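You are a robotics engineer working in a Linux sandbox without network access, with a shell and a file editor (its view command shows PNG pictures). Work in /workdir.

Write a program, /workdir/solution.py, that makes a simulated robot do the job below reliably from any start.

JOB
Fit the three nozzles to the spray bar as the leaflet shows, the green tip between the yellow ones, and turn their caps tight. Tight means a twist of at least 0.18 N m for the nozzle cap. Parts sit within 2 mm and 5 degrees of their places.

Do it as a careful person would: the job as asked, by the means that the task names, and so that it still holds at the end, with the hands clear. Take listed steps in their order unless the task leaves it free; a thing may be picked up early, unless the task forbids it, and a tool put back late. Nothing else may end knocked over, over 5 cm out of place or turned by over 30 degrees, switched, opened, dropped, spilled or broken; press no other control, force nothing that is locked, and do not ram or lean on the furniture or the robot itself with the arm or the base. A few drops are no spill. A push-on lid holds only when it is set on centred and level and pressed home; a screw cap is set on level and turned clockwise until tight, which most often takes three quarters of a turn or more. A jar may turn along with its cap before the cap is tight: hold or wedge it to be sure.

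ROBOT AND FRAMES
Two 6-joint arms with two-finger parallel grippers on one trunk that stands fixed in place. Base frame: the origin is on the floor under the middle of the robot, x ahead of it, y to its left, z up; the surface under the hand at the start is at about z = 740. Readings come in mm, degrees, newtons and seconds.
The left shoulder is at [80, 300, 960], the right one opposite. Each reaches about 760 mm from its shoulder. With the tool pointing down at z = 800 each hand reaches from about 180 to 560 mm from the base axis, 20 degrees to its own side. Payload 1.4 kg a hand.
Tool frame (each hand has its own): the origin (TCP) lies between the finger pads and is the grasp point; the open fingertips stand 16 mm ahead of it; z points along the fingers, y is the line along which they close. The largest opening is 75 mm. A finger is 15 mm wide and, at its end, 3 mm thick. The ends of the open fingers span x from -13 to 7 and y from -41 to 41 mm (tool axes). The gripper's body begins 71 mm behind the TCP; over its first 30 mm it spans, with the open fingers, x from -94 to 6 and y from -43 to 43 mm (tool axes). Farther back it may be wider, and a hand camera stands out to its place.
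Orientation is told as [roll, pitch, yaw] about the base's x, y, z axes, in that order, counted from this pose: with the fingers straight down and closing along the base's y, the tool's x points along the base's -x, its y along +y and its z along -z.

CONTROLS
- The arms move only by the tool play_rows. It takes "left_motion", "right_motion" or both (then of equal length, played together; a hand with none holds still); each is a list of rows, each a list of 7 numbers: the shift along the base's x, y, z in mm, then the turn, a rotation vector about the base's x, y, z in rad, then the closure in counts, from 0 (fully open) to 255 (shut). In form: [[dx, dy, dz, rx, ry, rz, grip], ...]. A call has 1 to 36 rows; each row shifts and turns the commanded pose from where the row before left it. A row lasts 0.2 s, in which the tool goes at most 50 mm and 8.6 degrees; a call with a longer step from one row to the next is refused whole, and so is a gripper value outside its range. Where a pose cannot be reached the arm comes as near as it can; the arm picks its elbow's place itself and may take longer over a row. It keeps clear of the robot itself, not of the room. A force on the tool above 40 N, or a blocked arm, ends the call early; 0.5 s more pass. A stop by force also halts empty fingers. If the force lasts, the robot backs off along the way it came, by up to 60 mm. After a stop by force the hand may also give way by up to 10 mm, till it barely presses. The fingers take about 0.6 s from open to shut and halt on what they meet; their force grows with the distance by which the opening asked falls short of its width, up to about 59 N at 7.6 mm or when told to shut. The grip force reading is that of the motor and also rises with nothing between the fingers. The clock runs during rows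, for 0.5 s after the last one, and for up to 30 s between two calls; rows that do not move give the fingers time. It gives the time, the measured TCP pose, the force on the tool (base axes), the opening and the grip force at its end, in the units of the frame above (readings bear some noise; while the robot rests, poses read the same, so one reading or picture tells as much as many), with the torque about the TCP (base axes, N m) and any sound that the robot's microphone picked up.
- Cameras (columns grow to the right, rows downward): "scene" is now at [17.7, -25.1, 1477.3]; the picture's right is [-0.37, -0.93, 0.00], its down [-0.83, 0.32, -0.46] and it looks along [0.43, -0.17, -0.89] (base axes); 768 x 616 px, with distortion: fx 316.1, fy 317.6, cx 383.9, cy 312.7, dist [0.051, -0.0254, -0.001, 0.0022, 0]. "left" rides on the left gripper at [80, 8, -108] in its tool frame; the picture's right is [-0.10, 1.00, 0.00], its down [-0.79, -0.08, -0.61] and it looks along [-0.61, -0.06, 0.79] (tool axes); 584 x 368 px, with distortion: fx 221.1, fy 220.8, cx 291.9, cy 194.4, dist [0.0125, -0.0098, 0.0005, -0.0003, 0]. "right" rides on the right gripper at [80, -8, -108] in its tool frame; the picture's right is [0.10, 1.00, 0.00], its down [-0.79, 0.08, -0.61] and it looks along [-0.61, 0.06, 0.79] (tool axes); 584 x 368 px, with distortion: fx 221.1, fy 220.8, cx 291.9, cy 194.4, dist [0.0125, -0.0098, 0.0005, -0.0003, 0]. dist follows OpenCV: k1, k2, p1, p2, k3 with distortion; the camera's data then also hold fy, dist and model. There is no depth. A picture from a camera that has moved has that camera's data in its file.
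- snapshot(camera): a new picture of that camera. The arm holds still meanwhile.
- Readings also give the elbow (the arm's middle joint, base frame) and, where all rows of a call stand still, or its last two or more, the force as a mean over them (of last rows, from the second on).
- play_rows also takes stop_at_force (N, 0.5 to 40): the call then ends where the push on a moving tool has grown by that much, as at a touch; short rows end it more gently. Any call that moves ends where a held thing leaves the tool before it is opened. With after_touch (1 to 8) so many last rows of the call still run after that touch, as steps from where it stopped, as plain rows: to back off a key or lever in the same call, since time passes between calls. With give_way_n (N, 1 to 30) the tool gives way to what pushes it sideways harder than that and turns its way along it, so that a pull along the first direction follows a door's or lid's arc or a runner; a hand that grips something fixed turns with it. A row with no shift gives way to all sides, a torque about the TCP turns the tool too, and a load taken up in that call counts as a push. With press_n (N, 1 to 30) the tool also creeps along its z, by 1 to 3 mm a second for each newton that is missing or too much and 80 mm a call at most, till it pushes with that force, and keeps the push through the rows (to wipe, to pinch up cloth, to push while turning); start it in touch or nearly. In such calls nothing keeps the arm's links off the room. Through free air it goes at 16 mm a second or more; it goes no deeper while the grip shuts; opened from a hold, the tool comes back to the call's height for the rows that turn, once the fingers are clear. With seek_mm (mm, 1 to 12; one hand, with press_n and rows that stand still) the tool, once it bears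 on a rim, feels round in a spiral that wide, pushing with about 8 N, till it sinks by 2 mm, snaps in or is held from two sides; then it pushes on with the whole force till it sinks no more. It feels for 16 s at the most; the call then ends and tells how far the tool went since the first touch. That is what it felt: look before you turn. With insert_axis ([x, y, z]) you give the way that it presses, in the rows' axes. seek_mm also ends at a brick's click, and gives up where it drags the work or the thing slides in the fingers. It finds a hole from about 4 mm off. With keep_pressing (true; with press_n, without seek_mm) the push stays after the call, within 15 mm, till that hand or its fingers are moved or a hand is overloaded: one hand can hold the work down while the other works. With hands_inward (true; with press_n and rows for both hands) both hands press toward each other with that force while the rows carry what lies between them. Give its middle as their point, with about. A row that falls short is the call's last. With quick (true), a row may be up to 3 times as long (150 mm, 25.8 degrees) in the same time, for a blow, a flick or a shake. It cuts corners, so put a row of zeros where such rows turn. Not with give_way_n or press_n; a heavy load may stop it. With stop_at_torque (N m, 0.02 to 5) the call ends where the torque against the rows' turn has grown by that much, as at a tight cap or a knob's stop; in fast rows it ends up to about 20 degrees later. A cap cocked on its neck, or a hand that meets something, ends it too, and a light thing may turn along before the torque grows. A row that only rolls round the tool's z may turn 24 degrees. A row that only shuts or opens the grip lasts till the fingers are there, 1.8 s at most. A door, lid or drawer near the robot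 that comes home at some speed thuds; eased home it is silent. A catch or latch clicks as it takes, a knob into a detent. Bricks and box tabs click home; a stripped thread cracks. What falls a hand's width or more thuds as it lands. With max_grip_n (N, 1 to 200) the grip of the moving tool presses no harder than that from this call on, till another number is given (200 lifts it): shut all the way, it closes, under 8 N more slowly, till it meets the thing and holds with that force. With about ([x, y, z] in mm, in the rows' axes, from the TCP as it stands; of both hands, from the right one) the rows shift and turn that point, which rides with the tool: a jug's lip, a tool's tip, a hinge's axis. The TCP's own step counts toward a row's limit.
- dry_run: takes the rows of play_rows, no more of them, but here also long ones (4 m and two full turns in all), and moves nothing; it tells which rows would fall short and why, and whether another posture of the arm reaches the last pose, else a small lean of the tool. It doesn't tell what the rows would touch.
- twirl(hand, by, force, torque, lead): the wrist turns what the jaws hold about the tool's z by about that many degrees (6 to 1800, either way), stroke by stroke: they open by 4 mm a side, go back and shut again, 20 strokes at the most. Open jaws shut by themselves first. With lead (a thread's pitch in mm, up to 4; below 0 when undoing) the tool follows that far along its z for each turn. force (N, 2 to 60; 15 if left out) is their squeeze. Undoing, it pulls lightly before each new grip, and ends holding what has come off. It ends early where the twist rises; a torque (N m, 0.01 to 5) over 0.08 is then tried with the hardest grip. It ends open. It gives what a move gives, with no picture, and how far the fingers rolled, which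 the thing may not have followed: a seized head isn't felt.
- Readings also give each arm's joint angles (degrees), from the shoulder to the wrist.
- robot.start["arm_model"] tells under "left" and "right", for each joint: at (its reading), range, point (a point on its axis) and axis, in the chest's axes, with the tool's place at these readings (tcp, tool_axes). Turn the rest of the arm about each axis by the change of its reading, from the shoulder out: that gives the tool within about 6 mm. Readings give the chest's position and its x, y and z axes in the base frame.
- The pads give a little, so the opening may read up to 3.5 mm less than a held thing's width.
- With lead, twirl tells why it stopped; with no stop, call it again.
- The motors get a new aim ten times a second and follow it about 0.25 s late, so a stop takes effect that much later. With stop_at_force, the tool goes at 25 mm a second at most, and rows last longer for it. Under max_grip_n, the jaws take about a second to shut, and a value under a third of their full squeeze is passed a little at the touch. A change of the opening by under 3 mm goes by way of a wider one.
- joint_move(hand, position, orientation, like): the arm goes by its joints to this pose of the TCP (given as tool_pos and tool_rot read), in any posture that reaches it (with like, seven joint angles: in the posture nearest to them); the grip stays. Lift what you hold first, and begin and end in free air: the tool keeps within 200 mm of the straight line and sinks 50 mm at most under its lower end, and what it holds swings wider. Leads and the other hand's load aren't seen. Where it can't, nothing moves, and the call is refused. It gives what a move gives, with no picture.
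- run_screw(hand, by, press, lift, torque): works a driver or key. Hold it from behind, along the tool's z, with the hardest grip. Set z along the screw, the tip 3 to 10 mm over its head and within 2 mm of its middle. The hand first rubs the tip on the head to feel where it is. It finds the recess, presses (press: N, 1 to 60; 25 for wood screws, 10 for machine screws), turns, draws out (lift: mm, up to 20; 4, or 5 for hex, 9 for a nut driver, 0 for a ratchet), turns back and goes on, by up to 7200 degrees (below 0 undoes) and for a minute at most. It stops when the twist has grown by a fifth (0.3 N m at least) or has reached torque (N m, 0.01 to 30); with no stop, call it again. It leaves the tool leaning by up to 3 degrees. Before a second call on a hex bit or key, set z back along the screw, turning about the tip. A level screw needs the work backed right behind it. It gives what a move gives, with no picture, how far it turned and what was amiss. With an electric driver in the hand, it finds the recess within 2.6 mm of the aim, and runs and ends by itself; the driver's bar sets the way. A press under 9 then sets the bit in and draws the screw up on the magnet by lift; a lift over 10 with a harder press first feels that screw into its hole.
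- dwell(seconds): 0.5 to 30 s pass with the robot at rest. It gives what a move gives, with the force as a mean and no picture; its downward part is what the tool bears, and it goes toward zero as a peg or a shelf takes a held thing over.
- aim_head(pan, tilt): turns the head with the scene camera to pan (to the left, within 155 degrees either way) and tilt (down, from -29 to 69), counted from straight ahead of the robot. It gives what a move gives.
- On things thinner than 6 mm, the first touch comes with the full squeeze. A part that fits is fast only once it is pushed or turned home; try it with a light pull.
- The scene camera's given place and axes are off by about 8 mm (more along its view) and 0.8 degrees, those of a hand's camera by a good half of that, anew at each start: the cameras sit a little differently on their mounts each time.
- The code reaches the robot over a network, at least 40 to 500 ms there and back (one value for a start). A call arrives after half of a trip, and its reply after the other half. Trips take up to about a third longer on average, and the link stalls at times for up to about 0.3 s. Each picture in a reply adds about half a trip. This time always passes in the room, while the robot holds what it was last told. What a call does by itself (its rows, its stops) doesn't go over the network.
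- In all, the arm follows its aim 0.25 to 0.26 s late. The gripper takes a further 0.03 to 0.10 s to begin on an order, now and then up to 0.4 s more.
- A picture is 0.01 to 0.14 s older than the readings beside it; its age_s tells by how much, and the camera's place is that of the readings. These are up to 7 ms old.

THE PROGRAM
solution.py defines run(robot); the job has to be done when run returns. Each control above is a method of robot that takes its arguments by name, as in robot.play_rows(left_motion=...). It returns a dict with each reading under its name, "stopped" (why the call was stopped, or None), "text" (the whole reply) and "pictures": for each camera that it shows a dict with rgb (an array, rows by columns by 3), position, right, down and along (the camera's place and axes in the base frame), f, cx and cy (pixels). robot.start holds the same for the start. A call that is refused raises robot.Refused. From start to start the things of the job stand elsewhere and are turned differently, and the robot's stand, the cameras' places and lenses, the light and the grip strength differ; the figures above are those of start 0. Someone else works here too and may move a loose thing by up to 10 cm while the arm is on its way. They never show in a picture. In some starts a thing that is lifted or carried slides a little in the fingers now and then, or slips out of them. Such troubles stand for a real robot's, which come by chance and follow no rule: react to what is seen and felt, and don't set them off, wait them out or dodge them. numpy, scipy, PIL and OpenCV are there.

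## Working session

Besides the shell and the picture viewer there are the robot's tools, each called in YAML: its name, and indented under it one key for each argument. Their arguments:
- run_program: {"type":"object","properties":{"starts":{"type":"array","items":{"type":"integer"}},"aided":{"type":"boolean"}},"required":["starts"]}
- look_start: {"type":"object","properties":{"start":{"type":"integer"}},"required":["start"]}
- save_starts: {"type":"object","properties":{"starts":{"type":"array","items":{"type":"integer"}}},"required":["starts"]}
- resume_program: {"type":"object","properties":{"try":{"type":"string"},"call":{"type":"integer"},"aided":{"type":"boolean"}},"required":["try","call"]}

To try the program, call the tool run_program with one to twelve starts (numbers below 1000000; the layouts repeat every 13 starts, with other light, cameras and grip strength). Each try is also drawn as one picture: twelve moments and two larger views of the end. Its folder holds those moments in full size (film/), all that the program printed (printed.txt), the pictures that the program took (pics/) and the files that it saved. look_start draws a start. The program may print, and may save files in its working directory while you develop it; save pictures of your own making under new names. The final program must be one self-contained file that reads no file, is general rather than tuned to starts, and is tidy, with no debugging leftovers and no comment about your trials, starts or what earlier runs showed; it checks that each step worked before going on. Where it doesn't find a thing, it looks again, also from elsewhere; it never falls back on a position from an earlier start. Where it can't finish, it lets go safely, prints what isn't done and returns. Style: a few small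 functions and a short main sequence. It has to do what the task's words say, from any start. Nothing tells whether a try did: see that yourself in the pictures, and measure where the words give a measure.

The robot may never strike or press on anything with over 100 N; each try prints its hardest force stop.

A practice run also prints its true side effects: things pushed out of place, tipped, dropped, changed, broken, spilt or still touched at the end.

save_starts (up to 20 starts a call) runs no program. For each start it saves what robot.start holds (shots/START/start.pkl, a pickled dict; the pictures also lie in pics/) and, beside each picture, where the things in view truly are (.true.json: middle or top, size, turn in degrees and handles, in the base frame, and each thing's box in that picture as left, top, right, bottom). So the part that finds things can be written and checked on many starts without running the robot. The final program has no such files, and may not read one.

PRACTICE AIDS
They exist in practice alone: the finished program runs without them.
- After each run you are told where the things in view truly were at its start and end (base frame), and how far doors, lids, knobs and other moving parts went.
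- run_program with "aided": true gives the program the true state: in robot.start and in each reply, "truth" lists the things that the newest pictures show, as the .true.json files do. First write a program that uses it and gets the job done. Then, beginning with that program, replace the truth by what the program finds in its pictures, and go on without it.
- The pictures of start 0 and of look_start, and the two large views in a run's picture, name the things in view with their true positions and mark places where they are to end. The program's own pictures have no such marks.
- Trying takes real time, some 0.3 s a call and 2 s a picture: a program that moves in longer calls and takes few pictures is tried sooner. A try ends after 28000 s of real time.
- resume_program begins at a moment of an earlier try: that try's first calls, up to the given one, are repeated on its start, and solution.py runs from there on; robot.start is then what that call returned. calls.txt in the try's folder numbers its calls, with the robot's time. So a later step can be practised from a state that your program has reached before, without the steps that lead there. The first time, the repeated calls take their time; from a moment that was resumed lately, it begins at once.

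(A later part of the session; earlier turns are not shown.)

```bash
cd /workdir; sed -n 420,1000p solution.py
```

```text
        pixels = (np.argwhere(labels == finger)[:, ::-1] + 0.5) / 8 - 0.5 + (u, v)
        if len(pixels) < 500 or patch.max() > 1.35 * table or np.abs(colours[window][..., 1]).max() > 0.35:
            return None
        top = np.sort(pixels @ up)[-20]
        middle = pixels[pixels @ up > top - 3].mean(0)
        ends.append(middle + (top - middle @ up) * up)
    return np.array(ends)


# ---------------------------------------------------------------- the arms

FINGER_END = np.array([7.0, 1.3, 13.0])      # the corner that the hand's camera sees, with the jaws shut
PAD = np.array([-0.5, 0.0, 6.0])             # the point between the pads at which things are pinched
JOINT_LOW = np.array([-120, -60, 14, -68, -80, -111]) * DEG
JOINT_HIGH = np.array([120, 110, 150, 96, 80, 111]) * DEG
SWIRL = 0.2 * DEG                            # how far the hand turns for each mm that it comes down
FRICTION = np.array([0.22, 0.75, 0.3, 0.45, 0.33, 0.3]) * DEG      # how far each joint trails its command


def beads(*rows):
    """Balls (x, y, z, radius) strung evenly from one to another: (first, last, count)."""
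    return np.vstack([np.linspace(*row) for row in rows])


FINGER = beads(((5.5, 1.5, 13.5, 1.5), (-4.5, 1.5, 14, 1.5), 3), ((5, 2, 6, 2), (1, 7, -20, 7), 4),
               ((-3, 11, -33, 11), (-6, 17, -50, 15), 2), ((-8, 2, 6, 2), (-26, 7, -16, 7), 4),
               ((-37, 11, -29, 10), (-70, 14, -46, 12), 3), ((-86, 8, -48, 8), (-86, 24, -50, 8), 2))
HAND = beads(((-9, -28, -75, 17), (-9, 28, -75, 17), 3), ((-79, -28, -75, 17), (-79, 28, -75, 17), 3),
             ((-50, 0, -100, 42), (-44, 0, -166, 42), 3), ((5, 0, -124, 9), (62, 0, -122, 9), 4),
             ((85, 0, -119, 18), (85, 0, -119, 18), 1))
LINKS = beads(((0, 1, 0, 0, 0, 50), (0, 0, 1, 0, 0, 50), 5), ((0, 0, 0.8, 0.2, 0, 50), (0, 0, 0, 1, 0, 45), 5),
              ((0, 0, 0, 0.5, 0.5, 45), (0, 0, 0, 0, 1, 42), 2))      # weights of the joints' points, and a radius


class Chain:
    """An arm's kinematics. The joints: swivel, shoulder, elbow, wrist pitch, wrist yaw, roll."""

    def __init__(self, start, side):
        model = start["arm_model"][side]
        points = np.array(model["point"]) + start["chest position"]
        axes = np.array(model["tool_axes"]).T
        tcp = np.array(model["tcp"]) + start["chest position"]
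        wrist = points[6] + axes[:, 2] * ((points[5] - points[6]) @ axes[:, 2])
        self.base = np.r_[points[0, :2], points[1, 2]]
        self.links = np.linalg.norm(np.diff([self.base, points[1], points[3], points[4], wrist], axis=0), axis=1)
        self.wrist = (wrist - tcp) @ axes * (1, 0, 1)

    def forward(self, q):
        """The tool's poses and the points of base, shoulder, elbow, wrist pitch and wrist."""
        q = np.asarray(q, float)
        swivel, pitch = rot(q[..., :1] * Z), np.cumsum(q[..., 1:4], -1)[..., None]
        out = swivel[..., :, 0]
        steps = np.concatenate([out[..., None, :], np.sin(pitch) * out[..., None, :] + np.cos(pitch) * Z], -2)
        points = self.base + np.cumsum(np.concatenate([0 * steps[..., :1, :], steps * self.links[:, None]], -2), -2)
        R = swivel @ rot(pitch[..., 2, :] * Y) @ rot(q[..., 4:5] * X) @ rot(q[..., 5:] * Z)
        return frame(points[..., 4, :] - R @ self.wrist, R), points

    def inverse(self, tool):
        """The joint angles for these poses, and whether each is well within reach."""
        R = tool[..., :3, :3]
        wrist = tool[..., :3, 3] + R @ self.wrist - self.base
        swivel = np.arctan2(wrist[..., 1], wrist[..., 0])
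        R = rot(-swivel[..., None] * Z) @ R
        pitch = np.arctan2(R[..., 0, 2], R[..., 2, 2]) % (2 * np.pi)
        offset, upper, fore, hand = self.links
        r = np.hypot(wrist[..., 0], wrist[..., 1]) - offset - hand * np.sin(pitch)
        h = wrist[..., 2] - hand * np.cos(pitch)
        elbow = np.arccos(np.clip((r * r + h * h - upper ** 2 - fore ** 2) / (2 * upper * fore), -1, 1))
        shoulder = np.arctan2(r, h) - np.arctan2(fore * np.sin(elbow), upper + fore * np.cos(elbow))
        q = np.stack([swivel, shoulder, elbow, pitch - shoulder - elbow, np.arcsin(np.clip(-R[..., 1, 2], -1, 1)),
                      np.arctan2(R[..., 1, 0], R[..., 1, 1])], -1)
        return q, ((q > JOINT_LOW) & (q < JOINT_HIGH)).all(-1)


def finger_hulls(tool, opening):
    """Sets of points whose convex hulls make up the fingers and the gripper's body."""
    sections = [[(7.5, 0, 13.5), (7.5, 3, 13.5), (-5.5, 0, 13.5), (-5.5, 3, 13.5)],
                [(8, 0, -15), (8, 13, -15), (-36, 0, -15), (-36, 13, -15)],
                [(8, 0, -44), (8, 26, -44), (-94, 0, -40), (-94, 32, -42)],
                [(8, 0, -62), (8, 32, -62), (-94, 0, -62), (-94, 32, -62)]]
    pieces = [(np.array(a + b) + opening / 2 * Y) * (1, side, 1)
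              for a, b in zip(sections, sections[1:]) for side in (1, -1)]
    pieces.append(list(itertools.product((8, -94), (-46, 46), (-58, -100))))
    return [apply(tool, points) for points in pieces]


class Arm:
    """One arm. Its `q` and `tool` are the best estimates of where it truly is."""

    def __init__(self, robot, side):
        self.robot, self.side, self.sign = robot, side, 1 if side == "left" else -1
        self.chain = Chain(robot.start, side)
        self.offsets, self.table_colour, self.grip, self.load = np.zeros(6), np.zeros(3), 0, None
        self.take(robot.start)
        self.command, self.lag = self.reading, np.zeros(3)
        self.way = Z                 # the way by which the hand comes down where it is now, and leaves again
        self.to_bar = np.eye(4)      # what was left of the arm's error when its camera last saw the bar
        self.mount = inv(self.reading) @ View(robot.start["pictures"][side]).pose

    def take(self, reply):
        axes = Rotation.from_euler("xyz", reply[self.side + "_tool_rot"], degrees=True).as_matrix() @ DOWN
        self.reading, self.reply = frame(reply[self.side + "_tool_pos"], axes), reply
        self.opening = reply[self.side + "_width"]

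    @property
    def torque(self):
        """The twist on the tool against a clockwise turn, the joints' friction included."""
        return self.reply[self.side + "_moment"][2]

    @property
    def q(self):
        return self.chain.inverse(self.reading)[0] + self.offsets

    @property
    def tool(self):
        return self.chain.forward(self.q)[0]

    def home(self):
        return frame((250, 480 * self.sign, 990), heading(40 * DEG * self.sign, 0))

    def play(self, commands, **options):
        """Sends the tool through these commanded poses, a row each; tells what stopped it, if anything did."""
        for first in range(0, len(commands), 36):
            batch = [self.command] + list(commands[first:first + 36])
            rows = [[*map(float, gap(b, a)), self.grip] for a, b in zip(batch, batch[1:])]
            self.take(self.robot.play_rows(**{self.side + "_motion": rows}, **options))
            self.command = batch[-1]
            if self.reply["stopped"]:
                self.command = self.reading
                return self.reply["stopped"]
            if np.linalg.norm(gap(self.command, self.reading) / (30, 30, 30, 0.13, 0.13, 0.13)) > 1:
                self.reset()
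                return "it fell short"
        return None

    def reset(self):
        """Makes the measured pose the commanded one."""
        self.command = self.reading
        angles = Rotation.from_matrix(self.command[:3, :3] @ DOWN).as_euler("xyz", degrees=True)
        self.take(self.robot.joint_move(hand=self.side, position=self.command[:3, 3].tolist(),
                                        orientation=angles.tolist(), like=self.reply[self.side + "_joint angles"]))

    def follow(self, path, speed=150.0, **options):
        """Goes through the joint angles of `path`, leading each joint by its friction."""
        here, track = self.q, []
        aim = self.chain.inverse(self.command)[0] + self.offsets
        for goal in path:
            step = gap(*self.chain.forward([goal, here])[0])
            size = max(np.linalg.norm(step[:3]), 280 * np.linalg.norm(step[3:]), 170 * np.abs(goal - here).max())
            ahead = FRICTION * np.clip((goal - here) / (0.15 * DEG), -1, 1)
            count = int(size / (0.2 * speed)) + 1
            track += list(np.linspace(here, goal, count + 1)[1:] + ahead)
            here = goal
        poses = [self.command]
        for q in track:
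            for count in itertools.count(1):
                rows = self.chain.forward(np.linspace(aim, q, count + 1) - self.offsets)[0]
                steps = np.array([gap(b, a) for a, b in zip(rows, rows[1:])])
                if (np.linalg.norm(steps.reshape(-1, 2, 3), axis=2) < (47, 0.14)).all():
                    break
            poses, aim = poses + list(rows[1:]), q
        return self.play(poses[1:], **options)

    def go(self, path, speed):
        stopped = self.follow(path, speed)
        if stopped:
            raise Trouble(f"the {self.side} arm did not get there: {stopped}")

    def slide(self, goal, speed=80.0):
        """Goes to a pose along the straight line."""
        step = gap(goal, self.tool)
        count = int(max(np.linalg.norm(step[:3]) / 20, np.linalg.norm(step[3:]) / (6 * DEG))) + 1
        q, _ = self.chain.inverse(np.array([nudged(self.tool, step * (k + 1) / count) for k in range(count)]))
        if ((q < JOINT_LOW - 8 * DEG) | (q > JOINT_HIGH + 4 * DEG)).any():
            raise Trouble(f"the {self.side} arm does not reach")
        self.go(q, speed)

    def lower(self, goal, rise, about, free=True):
        """Comes down on a pose, turning a little about the vertical through a point; tells by how much it missed.

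        The joints stick on short moves. On such a stroke all of them move and trail alike each time,
        so what a stroke through free air has missed is taken off the next one.
        """
        poses = np.array([shifted(turned(goal, SWIRL * height * Z, about), height * self.way - self.lag)
                          for height in np.linspace(rise, 0, int(rise / 4.5) + 2)])
        self.slide(poses[0])
        self.go(self.chain.inverse(poses[1:])[0], 25)
        miss = self.tool[:3, 3] - goal[:3, 3]
        if free and miss[2] > 12:
            raise Trouble(f"something is in the way of the {self.side} hand")
        self.lag = np.clip(self.lag + free * np.clip(0.75 * miss, -3, 3), -8, 8)
        return miss

    def seek(self):
        """With the load bearing on a rim, feels round for the hole."""
        self.play([self.command] * 2, press_n=2, seek_mm=2, insert_axis=[0, 0, -1])
        self.reset()

    def release(self, opening):
        """Stops pressing, lets go and rises clear."""
        self.play([self.reading])
        self.jaws(opening)
        self.load = None
        self.slide(shifted(self.tool, 40 * Z), 60)

    def jaws(self, opening, **options):
        self.grip = int(np.clip(round(255 * (1 - opening / 75)), 0, 255))
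        self.play([self.command] * 2, **options)

    def look(self):
        view = View(self.robot.snapshot(camera=self.side)["pictures"][self.side])
        view.pose, view.table = self.tool @ self.mount, self.table_colour
        view.hidden = view.shadow(finger_hulls(self.tool, self.opening))
        return view

    def find_mount(self):
        """Over bare table: learns the table's colour and, from the fingertips, where the camera sits on the hand."""
        A, b = [], []
        for opening in (75, 44):
            self.jaws(opening)
            view = self.look()
            self.table_colour = view.table = view.table + np.median(view.colours()[110:160, 200:390], (0, 1))
            ends = (FINGER_END + self.opening / 2 * Y) * np.array([(1, -1, 1), (1, 1, 1)])
            pixels = find_fingertips(view, view.project(apply(self.tool, ends)))
            if pixels is None:
                return False
            A += [np.eye(3) - np.outer(ray, ray) for ray in view.rays(pixels) @ self.tool[:3, :3]]
            b += [across @ end for across, end in zip(A[-2:], ends)]
        A, b = np.vstack(A), np.concatenate(b)
        place = np.linalg.lstsq(A, b, rcond=None)[0]
        if np.abs(A @ place - b).max() > 1.0:
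            return False
        self.mount[:3, 3] = place
        return True

    def body(self, q, opening=None):
        """The centres and radii of balls that stand for the arm with its load, or with empty jaws so far open."""
        tool, joints = self.chain.forward(q)
        finger = FINGER + (0, (self.opening if opening is None else opening) / 2, 0, 0)
        load = [self.load.balls()] if self.load and opening is None else []
        balls = np.vstack([finger, finger * (1, -1, 1, 1), HAND] + load)
        hand = np.einsum("...ij,nj->...ni", tool[..., :3, :3], balls[:, :3]) + tool[..., None, :3, 3]
        return np.concatenate([hand, LINKS[:, :5] @ joints], -2), np.r_[balls[:, 3], LINKS[:, 5]]

    def vantage(self, target, azimuth, elevation, distance, tilt, skew=0.0):
        """The tool's poses from which the camera looks down on a target."""
        R = heading(azimuth + skew, tilt)
        eye = target - heading(azimuth, np.pi / 2 - elevation)[..., 2] * np.asarray(distance)[..., None]
        return frame(eye - R @ self.mount[:3, 3], R)


# ---------------------------------------------------------------- the workplace

SLANTS = np.arange(-30, 31, 1.5) * DEG      # how askew the bar and the leaflet may stand


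def grid(*axes):
    return [a.ravel() for a in np.meshgrid(*axes, indexing="ij")]


def flat(position, yaw=0.0):
    return frame(position, rot(yaw * Z))


def block(pose, centre, half, radius=0.0, axes=np.eye(3)):
    """A box whose edges along its z are rounded; with no width of its own it is a cylinder."""
    return inv(pose @ frame(centre, axes)), np.array(half, float), radius


def corners(solid):
    to_local, half, radius = solid
    return apply(inv(to_local), np.array(list(itertools.product((-1, 1), repeat=3))) * (half + (radius, radius, 0)))


def distance(solids, points):
    """How far each point lies outside the nearest solid."""
    nearest = np.full(points.shape[:-1], 999.0)
    for to_local, half, radius in solids:
        x, y, z = np.moveaxis(np.abs(apply(to_local, points)) - half, -1, 0)
        side = np.hypot(np.maximum(x, 0), np.maximum(y, 0)) + np.minimum(np.maximum(x, y), 0) - radius
        outside = np.hypot(np.maximum(side, 0), np.maximum(z, 0)) + np.minimum(np.maximum(side, z), 0)
        nearest = np.minimum(nearest, outside)
    return nearest


def find_slab(view, merit, level, size, yaws, farthest):
    """The pose of the level rectangle that is best filled with merit and has none around it, and that contrast."""
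    x, y = np.meshgrid(np.arange(230, 900, 3.0), np.arange(-720, 720, 3.0), indexing="ij")
    top = view.sample(np.float32(merit * ~view.hidden), np.dstack([x, y, level + 0 * x]))
    around, best = np.dstack(np.mgrid[-240:241:3, -240:241:3]), (0.0, None)
    for yaw in yaws:
< truncated line 292 >
        inner, border = np.clip(0.5 - outside / 3, 0, 1), np.clip(2.5 - np.abs(outside - 7.5) / 3, 0, 1)
        contrast = cv2.filter2D(top, -1, inner / inner.sum() - border / border.sum(), borderType=cv2.BORDER_CONSTANT)
        k = (contrast * (x < farthest)).argmax()
        if contrast.flat[k] > best[0]:
            best = contrast.flat[k], flat((x.flat[k], y.flat[k], level), yaw)
    return best


class Part:
    """A loose part. Its pose is that of its foot, and `cov` tells how well that is known."""

    def __init__(self, kind, pose, cov=None):
        self.kind, self.pose, self.cov = kind, pose, cov
        self.shy = np.zeros(3)      # how far from its middle it is pinched, to keep the fingers off the bar

    @property
    def centre(self):
        return apply(self.pose, self.kind.height / 2 * Z)

    @property
    def upright(self):
        return self.pose[2, 2] > 0.88

    @property
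    def lying(self):
        return abs(self.pose[2, 2]) < 0.7

    @property
    def opening(self):
        return self.kind.opening - 6 * (self.upright and self.shy.any())

    def way_out(self, yaw):
        """Where a hand that faces along yaw comes from: from above, or slantwise in under the bar."""
        ahead = rot(np.multiply.outer(yaw, Z)) @ X
        return Z + ahead * np.minimum(ahead @ self.shy, 0)[..., None] / 4

    def rims(self):
        return apply(self.pose, self.kind.shape.circles[:, :3])

    def on_level(self, level):
        part = copy.copy(self)
        part.pose = shifted(self.pose, (level - self.rims()[:, 2].min()) * Z)
        return part

    def balls(self):
        radius = min(self.kind.radius, self.kind.height / 2)
        heights = np.outer((radius, self.kind.height - radius), Z)
        ring = (self.kind.radius - radius) * np.array([X, Y, -X, -Y])
        centres = apply(self.pose, np.unique((heights[:, None] + ring).reshape(-1, 3), axis=0))
        return np.c_[centres, np.full(len(centres), radius)]


class Room:
    """What stands on the table, and free ways for the arms between it."""

    def __init__(self, robot):
        self.robot, self.arms = robot, [Arm(robot, "left"), Arm(robot, "right")]
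        self.bar = self.leaflet = self.holder = None
        self.parts, self.fitted, self.tight, self.calibrated = [], [[], [], []], [False] * 3, False
        self.unsure = None      # a kind and a socket's index, while it is open whether such a part sits there
        self.setbacks, self.tried, self.random = 0, [], np.random.default_rng(0)

    def varied(self, cost):
        """After setbacks, costs get some play, so that the next attempt differs from the last."""
        return cost + 0.3 * min(self.setbacks, 4) * self.random.random(np.shape(cost))

    def tries(self, part):
        """How often a part has been gone for at the place where it is now."""
        return sum(kind is part.kind and np.linalg.norm(place - part.centre) < 15 for kind, place in self.tried)

    def by_bar(self, point):
        return (np.abs(apply(inv(self.bar), point)[:2]) < (62, 240)).all()

    def other(self, arm):
        return self.arms[arm is self.arms[0]]

    def socket(self, index):
        return self.bar @ frame(SOCKET_Y[index] * Y)

    def bar_shape(self):
        return bar_shape([not kinds for kinds in self.fitted])

    def fitted_parts(self):
        return [Part(kind, self.socket(k) @ frame(kind.seat * Z))
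                for k, kinds in enumerate(self.fitted) for kind in kinds]

    def barb(self):
        """The hose connector at the bar's left end."""
        return block(self.bar, (0, 232, -49), (0, 0, 21), 7.5, rot(np.pi / 2 * X))

    def leaflet_solids(self):
        if self.leaflet is None:
            return []
        return [block(self.leaflet, (74, 0, 132), (3, 212, 153), 0, rot(29 * DEG * Y)),
                block(self.leaflet, (105, 0, 5), (95, 212, 5))]

    def solids(self, without=None):
        """The obstacles, but for the part or socket at the point `without`."""
        trunk = block(np.eye(4), (0, 0, 800), (170, 160, 130))
        if self.bar is None:
            return [trunk]
        small = [block(self.bar, (0, y, -20), (0, 0, 20), 12.6) for y in SOCKET_Y]
        small += [block(frame(part.centre), (0, 0, 0), (0, 0, 15), part.kind.radius + 4) for part in self.parts]
        small += [block(part.pose, 10 * Z, 14 * Z, part.kind.radius) for part in self.fitted_parts()]
        solids = [solid for solid in small if without is None or np.hypot(*apply(solid[0], without)[:2]) > 14]
        solids += [block(self.bar, (0, 0, -49), (0, 0, 214), 13, rot(np.pi / 2 * X)), self.barb()]
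        for y in SOCKET_Y:
            solids += [block(self.bar, (0, y, -49), (15, 16, 16)),
                       block(self.bar, (-15, y, -49), (0, 0, 15), 10.6, rot(np.pi / 2 * Y))]
        for y in (168, -168):
            solids += [block(self.bar, (0, y, -57), (18, 11, 26)), block(self.bar, (0, y, -83), (48, 12, 5))]
        if self.holder is not None:
            on_it = without is not None and self.level(without) > TABLE
            solids += [block(self.holder, (0, 0, -8), (60, 75, 5 if on_it else 18))]
        return solids + self.leaflet_solids() + [trunk]

    def level(self, point):
        """The height of what a part at this point rests on: a socket's mouth, the holder or the table."""
        if point[2] > SOCKET_TOP - 15:
            return SOCKET_TOP - 3
        return TABLE + 8 * (self.holder is not None and (np.abs(apply(inv(self.holder), point)[:2]) < (62, 77)).all())

    def clearance(self, arm, q, opening=None, without=None, other_at=None):
        """How far the arm stays from everything, the other arm included; fingertips may near the table."""
        points, radii = arm.body(q, opening)
        table = points[..., 2] - TABLE + 8 * (radii < 2.5)
        clear = (np.minimum(distance(self.solids(without), points), table) - radii).min(-1)
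        other = self.other(arm)
        for centre, radius in zip(*other.body(other.q if other_at is None else other_at)):
            if radius > 5:
                clear = np.minimum(clear, (np.linalg.norm(points - centre, axis=-1) - radii).min(-1) - radius - 10)
        return clear

    def rate(self, arm, poses, **options):
        """The joint angles and clearances for these poses; out of reach counts as no clearance."""
        q, reached = arm.chain.inverse(poses)
        clear = np.full(reached.shape, -99.0)
        clear[reached] = self.clearance(arm, q[reached], **options)
        return q, clear

    def travel(self, arm, goal, without=None, speed=180.0):
        """Takes the tool to a pose by the shortest way that keeps clear of everything."""
        ends = arm.q, arm.chain.inverse(goal)[0]
        detours = []
        for end in ends:
            tool = arm.chain.forward(end)[0]
            back = unit((arm.chain.base - tool[:3, 3]) * (1, 1, 0))
            up, away = grid((0, 30, 70, 130), (0, 60, 140))
            q, clear = self.rate(arm, shifted(tool, np.outer(up, Z) + np.outer(away, back)), without=without)
            detours.append([end] + list(q[clear > 10]))
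        home = [[], [arm.chain.inverse(arm.home())[0]]]
        routes = [np.array([ends[0], a] + via + [b, ends[1]]) for a, b, via in itertools.product(*detours, home)]
        routes.sort(key=lambda route: np.linalg.norm(np.diff(route, axis=0), axis=1).sum())
        at_ends, best = self.clearance(arm, np.array(ends), without=without), (-np.inf, None)
        for route in routes:
            q = np.vstack([np.linspace(a, b, int(np.abs(b - a).max() / (1.5 * DEG)) + 2)
                           for a, b in zip(route, route[1:])])
            tcp = arm.chain.forward(q)[0][:, :3, 3]
            leeway = np.linalg.norm(tcp[:, None] - tcp[[0, -1]], axis=2) * 0.15 + at_ends - 3
            spare = (self.clearance(arm, q, without=without) - np.minimum(leeway.min(1), 25)).min()
            best = max(best, (spare, route), key=lambda pair: pair[0])
            if spare >= 0:
                break
        if best[0] < -12:
            raise Trouble(f"the {arm.side} arm has no free way")
        arm.go(best[1][1:], speed)
        arm.lag, arm.way, arm.to_bar = np.zeros(3), Z, np.eye(4)

    def park(self, *arms):
        for arm in sorted(arms, key=lambda arm: arm.tool[0, 3]):
            if np.linalg.norm(gap(arm.tool, arm.home())[:3]) > 40:
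                self.travel(arm, arm.home())
                arm.reset()

    def overview(self, pan):
        """A picture from the head, with all that lies beyond the table's edges hidden."""
        self.robot.aim_head(pan=pan, tilt=55)
        view = View(self.robot.snapshot(camera="scene")["pictures"]["scene"])
        x, y = grid(np.arange(260, 600, 10), np.arange(-400, 400, 10))
        view.table = np.median(view.sample(view.colours(), np.c_[x, y, TABLE + 0 * x]), 0)
        bare = np.uint8((np.abs(view.colours()) < (0.17, 0.12, 0.5)).all(-1))
        labels = cv2.connectedComponents(cv2.erode(bare, np.ones((3, 3), np.uint8)))[1]
        table = np.argwhere(labels == np.bincount(labels.ravel(), minlength=2)[1:].argmax() + 1)[:, ::-1]
        view.hidden = cv2.fillConvexPoly(np.zeros_like(bare), cv2.convexHull(table.astype(np.int32)), 1) == 0
        return view

    def align(self, view):
        """Finds the bar in an overview and, by it, sets the head camera's pose right."""
        red, _, bright = np.moveaxis(view.colours(), -1, 0)
        _, pipe = find_slab(view, (red > 0.12) & (bright < 0.1), SOCKET_TOP - 49, (24, 430), SLANTS, 750)
        if pipe is None:
            return False
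        fit = search_outline(self.bar_shape(), BAR_TINT, view, shifted(pipe, 49 * Z),
                             spread((40, 40, 25), (0.01, 0.01, 3)), 25, ranges=(0.98, 1.02))
        if fit.share < 0.5:
            return False
        if self.bar is None:
            ray = fit.pose[:3, 3] - view.eye
            self.bar = shifted(fit.pose, ray * (SOCKET_TOP - fit.pose[2, 3]) / ray[2])
        view.pose = self.bar @ inv(fit.pose) @ view.pose
        return True

    def spot_parts(self, view, level=TABLE):
        """The loose parts that a view shows, roughly placed."""
        parts = []
        for kind in KINDS:
            fitted = [block(self.socket(k), 4 * Z, 15 * Z, kind.radius + 1) for k in range(3) if kind in self.fitted[k]]
            for pixels in view.blobs(kind, map(corners, self.leaflet_solids() + [self.barb()] + fitted)):
                centre = view.on_level(pixels.mean(0), level + kind.height / 2 + 2)
                area = len(pixels) * (view.local(centre)[2] / view.focal[0]) ** 2
                apart = all(part.kind is not kind or np.linalg.norm(part.centre - centre) > 22 for part in parts)
                if 200 < centre[0] < 760 and 25 < area < 12 * kind.radius * kind.height and apart:
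                    parts.append(Part(kind, frame(centre - kind.height / 2 * Z), spread((9, 9, 5), 0.5)))
        return parts

    def survey(self):
        """Takes the arms out of the way and notes where the things are now."""
        self.park(*self.arms)
        for pan in (0, 20, -20):
            view = self.overview(pan)
            if self.align(view):
                break
        else:
            raise Trouble("the spray bar is not to be seen")
        red, _, bright = np.moveaxis(view.colours(), -1, 0)
        white = (red > 0.25) & (bright > 0.15)
        contrast, foot = find_slab(view, white, TABLE, (30, 420), SLANTS, 800)
        self.leaflet = foot @ frame(-15 * X) if contrast > 0.15 else None
        self.parts = self.spot_parts(view)
        contrast, holder = find_slab(view, white, TABLE + 8, (120, 150), np.arange(-90, 90, 3) * DEG, 740)
        self.holder = holder if contrast > 0.35 else None

    def look(self, arm, by_bar=False):
        """A hand's picture; its pose is set right by the bar in it, or else as in the last one from here."""
        view, other = arm.look(), self.other(arm)
        view.hidden |= view.shadow(finger_hulls(other.tool, other.opening))
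        if by_bar:
            fit = self.sight_bar(view)
            view.placed = fit.share > 0.45 and fit.met > 25
            arm.to_bar = self.bar @ inv(fit.pose) if view.placed else arm.to_bar
        view.pose = arm.to_bar @ view.pose
        return view

    def sight_bar(self, view, doubt=1.0):
        """Where the bar seems to be in a hand's view."""
        others = [(part.kind.shape, part.pose) for part in self.fitted_parts() if part.kind is not STRAINER]
        others += [(arm.load.kind.shape, arm.tool @ arm.load.pose) for arm in self.arms if arm.load]
        steps = np.array([step for step in range(-3, 4) if abs(step) < doubt])
        return search_outline(self.bar_shape(), BAR_TINT, view, self.bar, spread(12 * doubt, 2.5 * doubt),
                              int(14 * doubt), others, 1 + 0.05 * steps[abs(steps) < 2], 2.8 * DEG * steps)

    def lookouts(self, arm, count):
        """Poses, as unlike as may be, from which an arm's camera sees the bar."""
        index, turn, elevation, far = grid(range(3), np.array([-35, 0, 35]) * DEG, np.array([28, 45, 62]) * DEG,
                                           (210, 290))
        target = np.array([apply(self.socket(k), -30 * Z) for k in index])
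        bearing = np.arctan2(*(target - arm.chain.base).T[1::-1])
        q, clear = self.rate(arm, arm.vantage(target, bearing + turn, elevation, far, 76 * DEG - elevation))
        q = q[(clear > 45) & (q[:, 2] > 25 * DEG)]
        chosen = [q[np.linalg.norm(q - q.mean(0), axis=1).argmin()]]
        while len(chosen) < count:
            chosen.append(q[np.linalg.norm(q[:, None] - chosen, axis=2).min(1).argmax()])
        return arm.chain.forward(np.array(chosen))[0]

    def adjust(self, sightings, seen_from_head):
        """Finds the joints' offsets and the bar's place that explain all sightings of the bar."""
        def assume(x):
            self.bar = nudged(seen_from_head, np.r_[x[12:14], 0, 0, 0, x[14]])
            for arm, offsets in zip(self.arms, np.split(x[:12], 2)):
                arm.offsets = offsets

        def misfit(x):
            assume(x)
            return np.concatenate([x / scale] + [whiten @ gap(arm.chain.forward(q + arm.offsets)[0] @ bar, self.bar)
                                                 for arm, q, bar, whiten in sightings])

        scale = np.r_[np.tile([1, 1.5, 1.5, 3, 3, 3], 2) * DEG, 10, 10, 0.7 * DEG]
        start = np.r_[self.arms[0].offsets, self.arms[1].offsets, gap(self.bar, seen_from_head)[[0, 1, 5]]]
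        assume(least_squares(misfit, start, x_scale=scale, loss="soft_l1", f_scale=1.5).x)

    def calibrate(self):
        """Brings both arms and the head into one frame with the bar."""
        self.survey()
        seen_from_head, sightings = self.bar, []
        for arm in self.arms:
            for y in (330, 230, 430, 130):
                self.travel(arm, frame((235, y * arm.sign, 850), heading(0, -12 * DEG)))
                if arm.find_mount():
                    break
```

```bash
cd /workdir; sed -n 1000,1330p solution.py
```

```text
                    break
            else:
                raise Trouble(f"the {arm.side} camera does not show its fingertips")
            count = 0
            for pose in self.lookouts(arm, 8):
                self.travel(arm, pose)
                fit = self.sight_bar(arm.look(), doubt=(4.0, 2.5, 1.5)[min(count, 2)])
                if fit.share > 0.5 and fit.met > 80:
                    A, count = lever(fit.pose[:3, 3] - arm.tool[:3, 3]), count + 1
                    whiten = np.linalg.inv(np.linalg.cholesky(fit.cov + A @ spread(1.0, 0.35) @ A.T))
                    sightings.append((arm, arm.q - arm.offsets, inv(arm.tool) @ fit.pose, whiten))
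                    self.adjust(sightings, seen_from_head)
            if count < 4:
                raise Trouble(f"the {arm.side} camera does not find the bar")
            self.travel(arm, arm.home())
        self.calibrated = True


# ---------------------------------------------------------------- choosing grasps and places

YAWS = np.arange(-180, 180, 7.5) * DEG
TILTS = np.arange(-30, 56, 5) * DEG
FINGER_CORNERS = np.array([(7, 0, 13), (-5, 0, 13)])


def bearing_to(arm, point):
    return np.arctan2(*(point - arm.chain.base).T[1::-1])


def wrapped(angle):
    return (angle + np.pi) % (2 * np.pi) - np.pi


def in_sight(room, eyes, target):
    """Whether nothing on the table stands between these eyes and the target."""
    points = target + unit(eyes - target)[..., None, :] * np.arange(4, 130, 5)[:, None]
    return distance(room.solids(target), points).min(-1) > 3


def grasp_poses(part, yaw, tilt):
    """The tool's poses that pinch a part."""
    kind, R = part.kind, heading(yaw, tilt)
    droop = -(R @ (FINGER_CORNERS - PAD).T)[..., 2, :].min(-1)
    point = apply(part.pose, (kind.pinch + 7 if part.upright else kind.waist) * Z) + part.shy
    floor = part.pose[2, 3] + kind.pinch if part.upright else part.rims()[:, 2].min() + 0.5
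    height = floor + droop if part.upright else np.maximum(floor + droop, point[2])
    return frame(point * (1, 1, 0) + height[..., None] * Z - R @ PAD, R)


def squared(part, yaw, endwise=None):
    """A part as fingers that face along yaw will turn it when they shut: a lying one along or across them."""
    if not part.lying:
        return part
    off = (yaw - np.arctan2(part.pose[1, 2], part.pose[0, 2]) + np.pi / 2) % np.pi - np.pi / 2
    endwise = abs(off) > 55 * DEG if endwise is None else endwise
    return Part(part.kind, turned(part.pose, (off - endwise * np.copysign(np.pi / 2, off)) * Z, part.centre))


def strain(room, arm, poses, least, **options):
    """How awkward these poses are with the other arm parked: infinite if they leave less than `least` free."""
    other = room.other(arm)
    q, clear = room.rate(arm, poses, other_at=other.chain.inverse(other.home())[0], **options)
    cost = 6 / np.clip(clear, 1, 12) + 8 * np.maximum(38 * DEG - q[..., 2], 0) + 0.3 * np.abs(q[..., 4:]).sum(-1)
    return np.where(clear > least, cost, np.inf)


def grasps(room, arm, part):
    """The yaws and tilts at which an arm can pinch a loose part, and the cost of each."""
    part, axis = part.on_level(room.level(part.centre)), part.pose[:3, 2]
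    line = np.arctan2(axis[1], axis[0]) if part.lying else 0.0
    yaw, tilt = grid(line + YAWS, TILTS)
    heights = (0, 6, 12, 18, 26, 35, 45) if room.by_bar(part.centre) else (0, 18, 45)
    way = part.way_out(yaw)
    poses = np.array([shifted(grasp_poses(part, yaw + SWIRL * (up % 45), tilt), up * way) for up in heights])
    cost = strain(room, arm, poses, 1.0, opening=part.opening, without=part.centre).max(0)
    good = np.isfinite(cost)
    hidden = ~in_sight(room, (poses[:, good] @ arm.mount)[..., :3, 3], part.centre)
    askew = 8 * np.sin(2 * (yaw[good] - line)) ** 2 * part.lying
    return yaw[good], tilt[good], room.varied(cost[good] + 1.5 * hidden.mean(0) + askew)


def berths(room, arm, kind, index):
    """The cost of holding a part in a socket, for each yaw (rows) and tilt (columns)."""
    part = Part(kind, room.socket(index) @ frame(min(kind.depth, CAP.seat) * Z))
    poses = grasp_poses(part, *grid(YAWS, TILTS))
    cost = strain(room, arm, poses, 5.0, opening=kind.opening, without=part.centre)
    return np.where(arm.chain.inverse(shifted(poses, 45 * Z))[1], cost, np.inf).reshape(len(YAWS), len(TILTS))


def fitting_costs(room, arm, kind, index):
    """For each tilt, the cost of fitting a part with it; there must be some yaws to choose from."""
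    return np.sort(berths(room, arm, kind, index), axis=0)[4] + np.abs(TILTS - 38 * DEG)


def placings(room, arm, fitter, axes, kind):
    """Places on the table (spot, tool's axes) and the cost of each for every way a part's axis may lie in the hand.

    The part should end standing where `fitter` reaches it, or else lying in line with the arm.
    """
    x, y = grid(np.arange(290, 480, 45), np.arange(-450, 451, 50))
    spots = np.c_[x, y, TABLE + 11 + 0 * x]
    spots = spots[distance(room.solids(), spots) > 45]
    k, turn, tilt = grid(range(len(spots)), np.array([-80, -40, 0, 40, 80]) * DEG, TILTS)
    spot, bearing = spots[k], bearing_to(arm, spots[k])
    R = heading(bearing + turn, tilt)
    cost = strain(room, arm, shifted(frame(spot - R @ PAD, R), np.array([0, 40])[:, None, None] * Z), 4.0, opening=50)
    cost = cost.max(0)
    good = np.isfinite(cost)
    ahead = np.ma.masked_array(tilt, ~good | (turn != 0)).reshape(len(spots), -1)
    least, most = ahead.min(1).filled(np.pi)[k[good]], ahead.max(1).filled(-np.pi)[k[good]]
    spot, bearing, R, cost = spot[good], bearing[good], R[good], cost[good]
    axis = np.einsum("mij,nj->nmi", R, axes)
    lean, line = np.arccos(np.clip(axis[..., 2], -1, 1)), np.arctan2(axis[..., 1], axis[..., 0]) - bearing
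    reach = np.linalg.norm((spot - fitter.chain.base)[:, :2], axis=1)
    standing = 3 * (lean / kind.steady) ** 2 + np.minimum(np.abs(reach - 420) / 60, 4)
    raised = np.where(np.cos(line) > 0, TILTS.max() - least, most - TILTS.min())      # by the next grasp
    lying = 9 + 5 * np.abs(lean - kind.lying) + 3 * np.abs(np.sin(line)) + 8 * np.maximum(85 * DEG - raised, 0)
    return spot, R, cost + (spot[:, 0] < 300) + np.where(lean < kind.steady, standing, lying)


def plan(room, part, index):
    """The arm, yaw and tilt with which to pick a part, and the arm that is to fit it, if it cannot go straight in."""
    ways = {arm: grasps(room, arm, part) for arm in room.arms}
    fitting = {arm: fitting_costs(room, arm, part.kind, index) for arm in room.arms}
    fitter, best = min(fitting, key=lambda arm: fitting[arm].min()), (np.inf,)
    for straight, (arm, (yaw, tilt, cost)) in itertools.product((True, False)[not part.upright:], ways.items()):
        if straight:
            cost = cost + fitting[arm][np.abs(tilt[:, None] - TILTS).argmin(1)]
        elif len(cost) and best[0] > 5:
            few = np.argsort(cost)[:250]
            yaw, tilt, cost = yaw[few], tilt[few], cost[few]
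            axes = np.array([squared(part, way).pose[:3, 2] for way in yaw])
            axes = np.einsum("ni,nij->nj", axes, heading(yaw, tilt))
            cost = cost + 3 + placings(room, arm, fitter, axes, part.kind)[2].min(1, initial=np.inf)
        else:
            continue
        if cost.min(initial=np.inf) < best[0]:
            best = cost.min(), arm, yaw[cost.argmin()], tilt[cost.argmin()], None if straight else fitter
    if not np.isfinite(best[0]):
        raise Trouble(f"no hand can get at the {part.kind.name}")
    return best[1:]


# ---------------------------------------------------------------- finding, picking and setting down a part

def resting_poses(kind, centre, level):
    """The ways in which a part can rest on a level, with its middle above the given point."""
    ways = [np.eye(3), rot(np.pi * X)] + [rot(k * np.pi / 6 * Z) @ rot(kind.lying * Y) for k in range(12)]
    return [Part(kind, frame(centre - kind.height / 2 * R[:, 2], R)).on_level(level).pose for R in ways]


def refit(part, view, drift, span=0, others=()):
    """Fits a part to a new view; the arm's way there may have been misjudged by `drift`."""
    cov = part.cov + spread(drift, 0.3)
    if span:
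        return search_outline(part.kind.shape, part.kind.tint, view, part.pose, cov, span, others=others)
    return fit_outline(part.kind.shape, part.kind.tint, [view], part.pose, cov, others=others)


def viewpoints(room, target):
    """An arm, and two poses from which its camera sees a target from different sides."""
    turn, elevation, far, below = grid(np.arange(-60, 61, 15) * DEG, np.array([21, 35, 50, 65]) * DEG,
                                       (175, 215, 265), np.array([16, 28]) * DEG)
    options = []
    for arm in room.arms:
        poses = arm.vantage(target, bearing_to(arm, target) + turn, elevation, far, 52 * DEG + below - elevation)
        eyes = (poses @ arm.mount)[:, :3, 3]
        q, clear = room.rate(arm, poses, opening=75)
        good = (clear > 22) & in_sight(room, eyes, target)
        cost = far / 200 + np.abs(turn) / 6 + (elevation < 30 * DEG) + 3 * np.maximum(35 * DEG - q[:, 2], 0)
        rays, cost = unit(eyes[good] - target), room.varied(cost[good])
        if good.sum() > 1:
            merit = np.minimum(np.arccos(np.clip(rays @ rays.T, -1, 1)), 0.7) * 3 - cost - cost[:, None]
            pair = np.unravel_index(merit.argmax(), merit.shape)
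            options.append((merit.max() - np.linalg.norm(target - arm.chain.base) / 300, arm, poses[good][list(pair)]))
    if not options:
        raise Trouble("no hand can look there")
    return max(options, key=lambda option: option[0])[1:]


def present(view, kind, fit):
    """Whether a fitted part is really there: its outline must lie on edges, and its colour within it."""
    coverage = view.coverage(kind, Part(kind, fit.pose).rims())
    return fit.share > 0.18 and fit.share + coverage > 0.55


def views_of(room, target):
    """A hand's pictures of a target from two sides."""
    arm, poses = viewpoints(room, target)
    room.park(room.other(arm))
    arm.jaws(75)
    views = []
    for pose in poses:
        room.travel(arm, pose)
        views.append(room.look(arm, room.by_bar(target)))
    return views


def right_way_up(cap, views):
    """A cap's outline is the same either way up, but its open side is dark within a narrow rim."""
    view = max(views, key=lambda view: abs(unit(view.eye - cap.centre) @ cap.pose[:3, 2]))
    from_top = (view.eye - cap.centre) @ cap.pose[:3, 2] > 0
    ring = rot(np.outer(np.arange(24) * 15 * DEG, Z)) @ X
    inner, rim = (np.median(view.sample(view.rgb[..., 0], apply(cap.pose, r * ring + from_top * CAP.height * Z)))
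                  for r in (10, 14.8))
    return turned(cap.pose, np.pi * cap.pose[:3, 0], cap.centre) if (inner < 0.8 * rim) == from_top else cap.pose


def identify(room, part, views):
    """Learns from close views where and how a part rests; tells whether it is there at all."""
    kind, centre = part.kind, part.centre
    for view in views:
        near = [seen.centre for seen in room.spot_parts(view, room.level(centre)) if seen.kind is kind]
        found = min(near, key=lambda seen: np.linalg.norm(seen - centre), default=np.inf)
        if np.linalg.norm(found - centre) > 36:
            return False
        centre = found
    best, bar = (-1.0, None), [(room.bar_shape(), room.bar)]
    for pose in resting_poses(kind, centre, room.level(centre)):
        guess, score = Part(kind, pose, spread((6, 6, 4), 6 if abs(pose[2, 2]) > 0.9 else (5, 5, 15))), 0.0
        for view in views[::-1] + views[1:]:
            fit = refit(guess, view, 1.2, 9, bar)
            guess, score = Part(kind, fit.pose, fit.cov), score + fit.share / 3
        best = max(best, (score + 0.05 * guess.upright, guess), key=lambda pair: pair[0])
    score, guess = best
    if score < 0.45:
        raise Trouble(f"the {kind.name} does not show clearly")
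    part.pose, part.cov = right_way_up(guess, views) if kind is CAP else guess.pose, spread(2, 0.7)
    if part.pose[2, 2] > np.cos(7 * DEG):
        part.pose = turned(part.pose, swing(part.pose[:3, 2], Z), part.centre)
    if room.by_bar(part.centre) and room.level(part.centre) == TABLE:
        part.shy = 3 * np.sign(apply(inv(room.bar), part.centre)[0]) * room.bar[:3, 0]
    return True


def close_in(room, arm, part, yaw, tilt):
    """Brings the open fingers round a part, going by the bar until the hand's camera has the part itself in view."""
    way, bar = part.way_out(yaw), [(room.bar_shape(), room.bar)]
    starts = shifted(grasp_poses(part, yaw, tilt), 45 * way + np.outer((65, 30, 0), Z))
    good = arm.chain.inverse(starts)[1] & in_sight(room, (starts @ arm.mount)[:, :3, 3], part.centre)
    room.travel(arm, starts[np.flatnonzero(good).max(initial=0) if good.any() else 2], part.centre)
    arm.way, seen = way, False
    for height in (15, 0, 0, 0, 0, 0):
        view = room.look(arm, by_bar=room.by_bar(part.centre) and not seen)
        if in_sight(room, view.eye, part.centre):
            drift, span = (0.8, 0) if seen else (1.5 if view.placed else 4.0, 16)
            fit = refit(part, view, drift, span, bar)
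            if not present(view, part.kind, fit):
                raise Trouble(f"the {part.kind.name} is no longer where it was")
            part.pose, part.cov, seen = fit.pose, fit.cov, True
        goal = inv(arm.to_bar) @ shifted(grasp_poses(part, yaw, tilt), height * way)
        miss = gap(goal, arm.tool)[:3] @ rot(yaw * Z)
        if (np.abs(miss) < (2.0, 1.5, 1.5)).all():
            break
        arm.lower(goal, 35 - height, part.centre)
    if np.abs(gap(goal, arm.tool)[:3]).max() > 5:
        raise Trouble(f"the fingers do not get to the {part.kind.name}")


def pick(room, arm, part, yaw, tilt):
    """Pinches a part and lifts it."""
    kind = part.kind
    room.park(room.other(arm))
    arm.jaws(part.opening)
    close_in(room, arm, part, yaw, tilt)
    arm.jaws(0, max_grip_n=25)
    if not 7 < arm.opening < max(2 * kind.radius, kind.height * part.lying) + 3:
        raise Trouble(f"the fingers missed the {kind.name}")
    hold = inv(arm.to_bar @ arm.tool) @ squared(part, yaw, abs(arm.opening - kind.height) < 1.5).pose
    arm.load = Part(kind, shifted(hold, -Part(kind, hold).centre[1] * Y))
    room.parts = [loose for loose in room.parts if loose is not part]
    arm.slide(shifted(arm.tool, 40 * arm.way + 2 * part.shy), 60)


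def set_down(room, arm, fitter):
    """Puts the load on a free spot of the table, standing if it can."""
    load = arm.load
    spot, R, cost = placings(room, arm, fitter, load.pose[None, :3, 2], load.kind)
    if not len(spot):
        raise Trouble(f"there is no room for the {load.kind.name}")
    spot, R = spot[cost.argmin()], R[cost.argmin()]
    lowest = (np.vstack([load.rims(), FINGER_CORNERS]) @ R.T)[:, 2].min()
    goal = frame((spot - R @ PAD) * (1, 1, 0) + (TABLE - lowest) * Z, R)
    room.park(room.other(arm))
    room.travel(arm, shifted(goal, 30 * Z))
    for depth in (5, 9, 13, 17):
        arm.slide(shifted(goal, -depth * Z), 25)
        if arm.tool[2, 3] - goal[2, 3] + depth > 3.5:
            break
    room.parts.append(Part(load.kind, arm.tool @ load.pose))
    arm.release(arm.opening + 22)


# ---------------------------------------------------------------- fitting a part

def holding_poses(arm, place, yaws):
    """The tool's poses that bring its load upright to a place, facing these ways."""
    hold = inv(arm.load.pose)
    return frame(place, rot((np.asarray(yaws)[..., None] - yaw_of(hold)) * Z)) @ hold


def watch_poses(room, arm, work, target):
    """The best cost and the best few poses at which the other hand sees a target from the side of this hand's work."""
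    other, q = room.other(arm), arm.chain.inverse(work)[0]
    turn, elevation, far, below, skew = grid(np.arange(45, 136, 15) * DEG, np.array([15, 25]) * DEG,
                                             (180, 220, 260, 310, 370), np.array([8, 22]) * DEG,
                                             np.array([-30, 0, 30]) * DEG)
    poses = other.vantage(target, yaw_of(work) + arm.sign * turn, elevation, far, 52 * DEG + below - elevation, skew)
    clear = room.rate(other, poses, opening=0, other_at=q)[1]
    cost = far / 200 / np.sin(turn) + 0.2 * np.abs(skew) + 0.3 * ((skew == 0) & (below < 0.2))
    cost[(clear < 25) | ~in_sight(room, (poses @ other.mount)[:, :3, 3], target + 12 * Z)] = np.inf
    sides = [np.where(turn == side, cost, np.inf) for side in np.unique(turn)]
    return cost.min(), [poses[side.argmin()] for side in sorted(sides, key=min) if np.isfinite(side.min())][:3]


def take_stations(room, arm, index):
    """Brings the load over a socket and the other hand's camera beside it; tells the yaw and what that camera sees."""
    mouth, other = room.socket(index)[:3, 3], room.other(arm)
    poses = np.array([holding_poses(arm, mouth + height * Z, YAWS) for height in (arm.load.kind.depth, 32)])
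    cost = room.varied(strain(room, arm, poses, 3.0, without=mouth).max(0))
    options = [(watch_poses(room, arm, poses[0, k], mouth), k) for k in np.argsort(cost)[:7] if np.isfinite(cost[k])]
    options = [(cost[k] + far, k, watches) for (far, watches), k in options if watches]
    if not options:
        raise Trouble(f"the {arm.side} hand cannot bring the {arm.load.kind.name} to its socket")
    _, k, watches = min(options, key=lambda option: option[0])
    room.travel(arm, poses[1, k])
    other.jaws(0)
    for watch in watches:
        room.travel(other, watch)
        view = room.look(other, by_bar=True)
        if view.placed:
```

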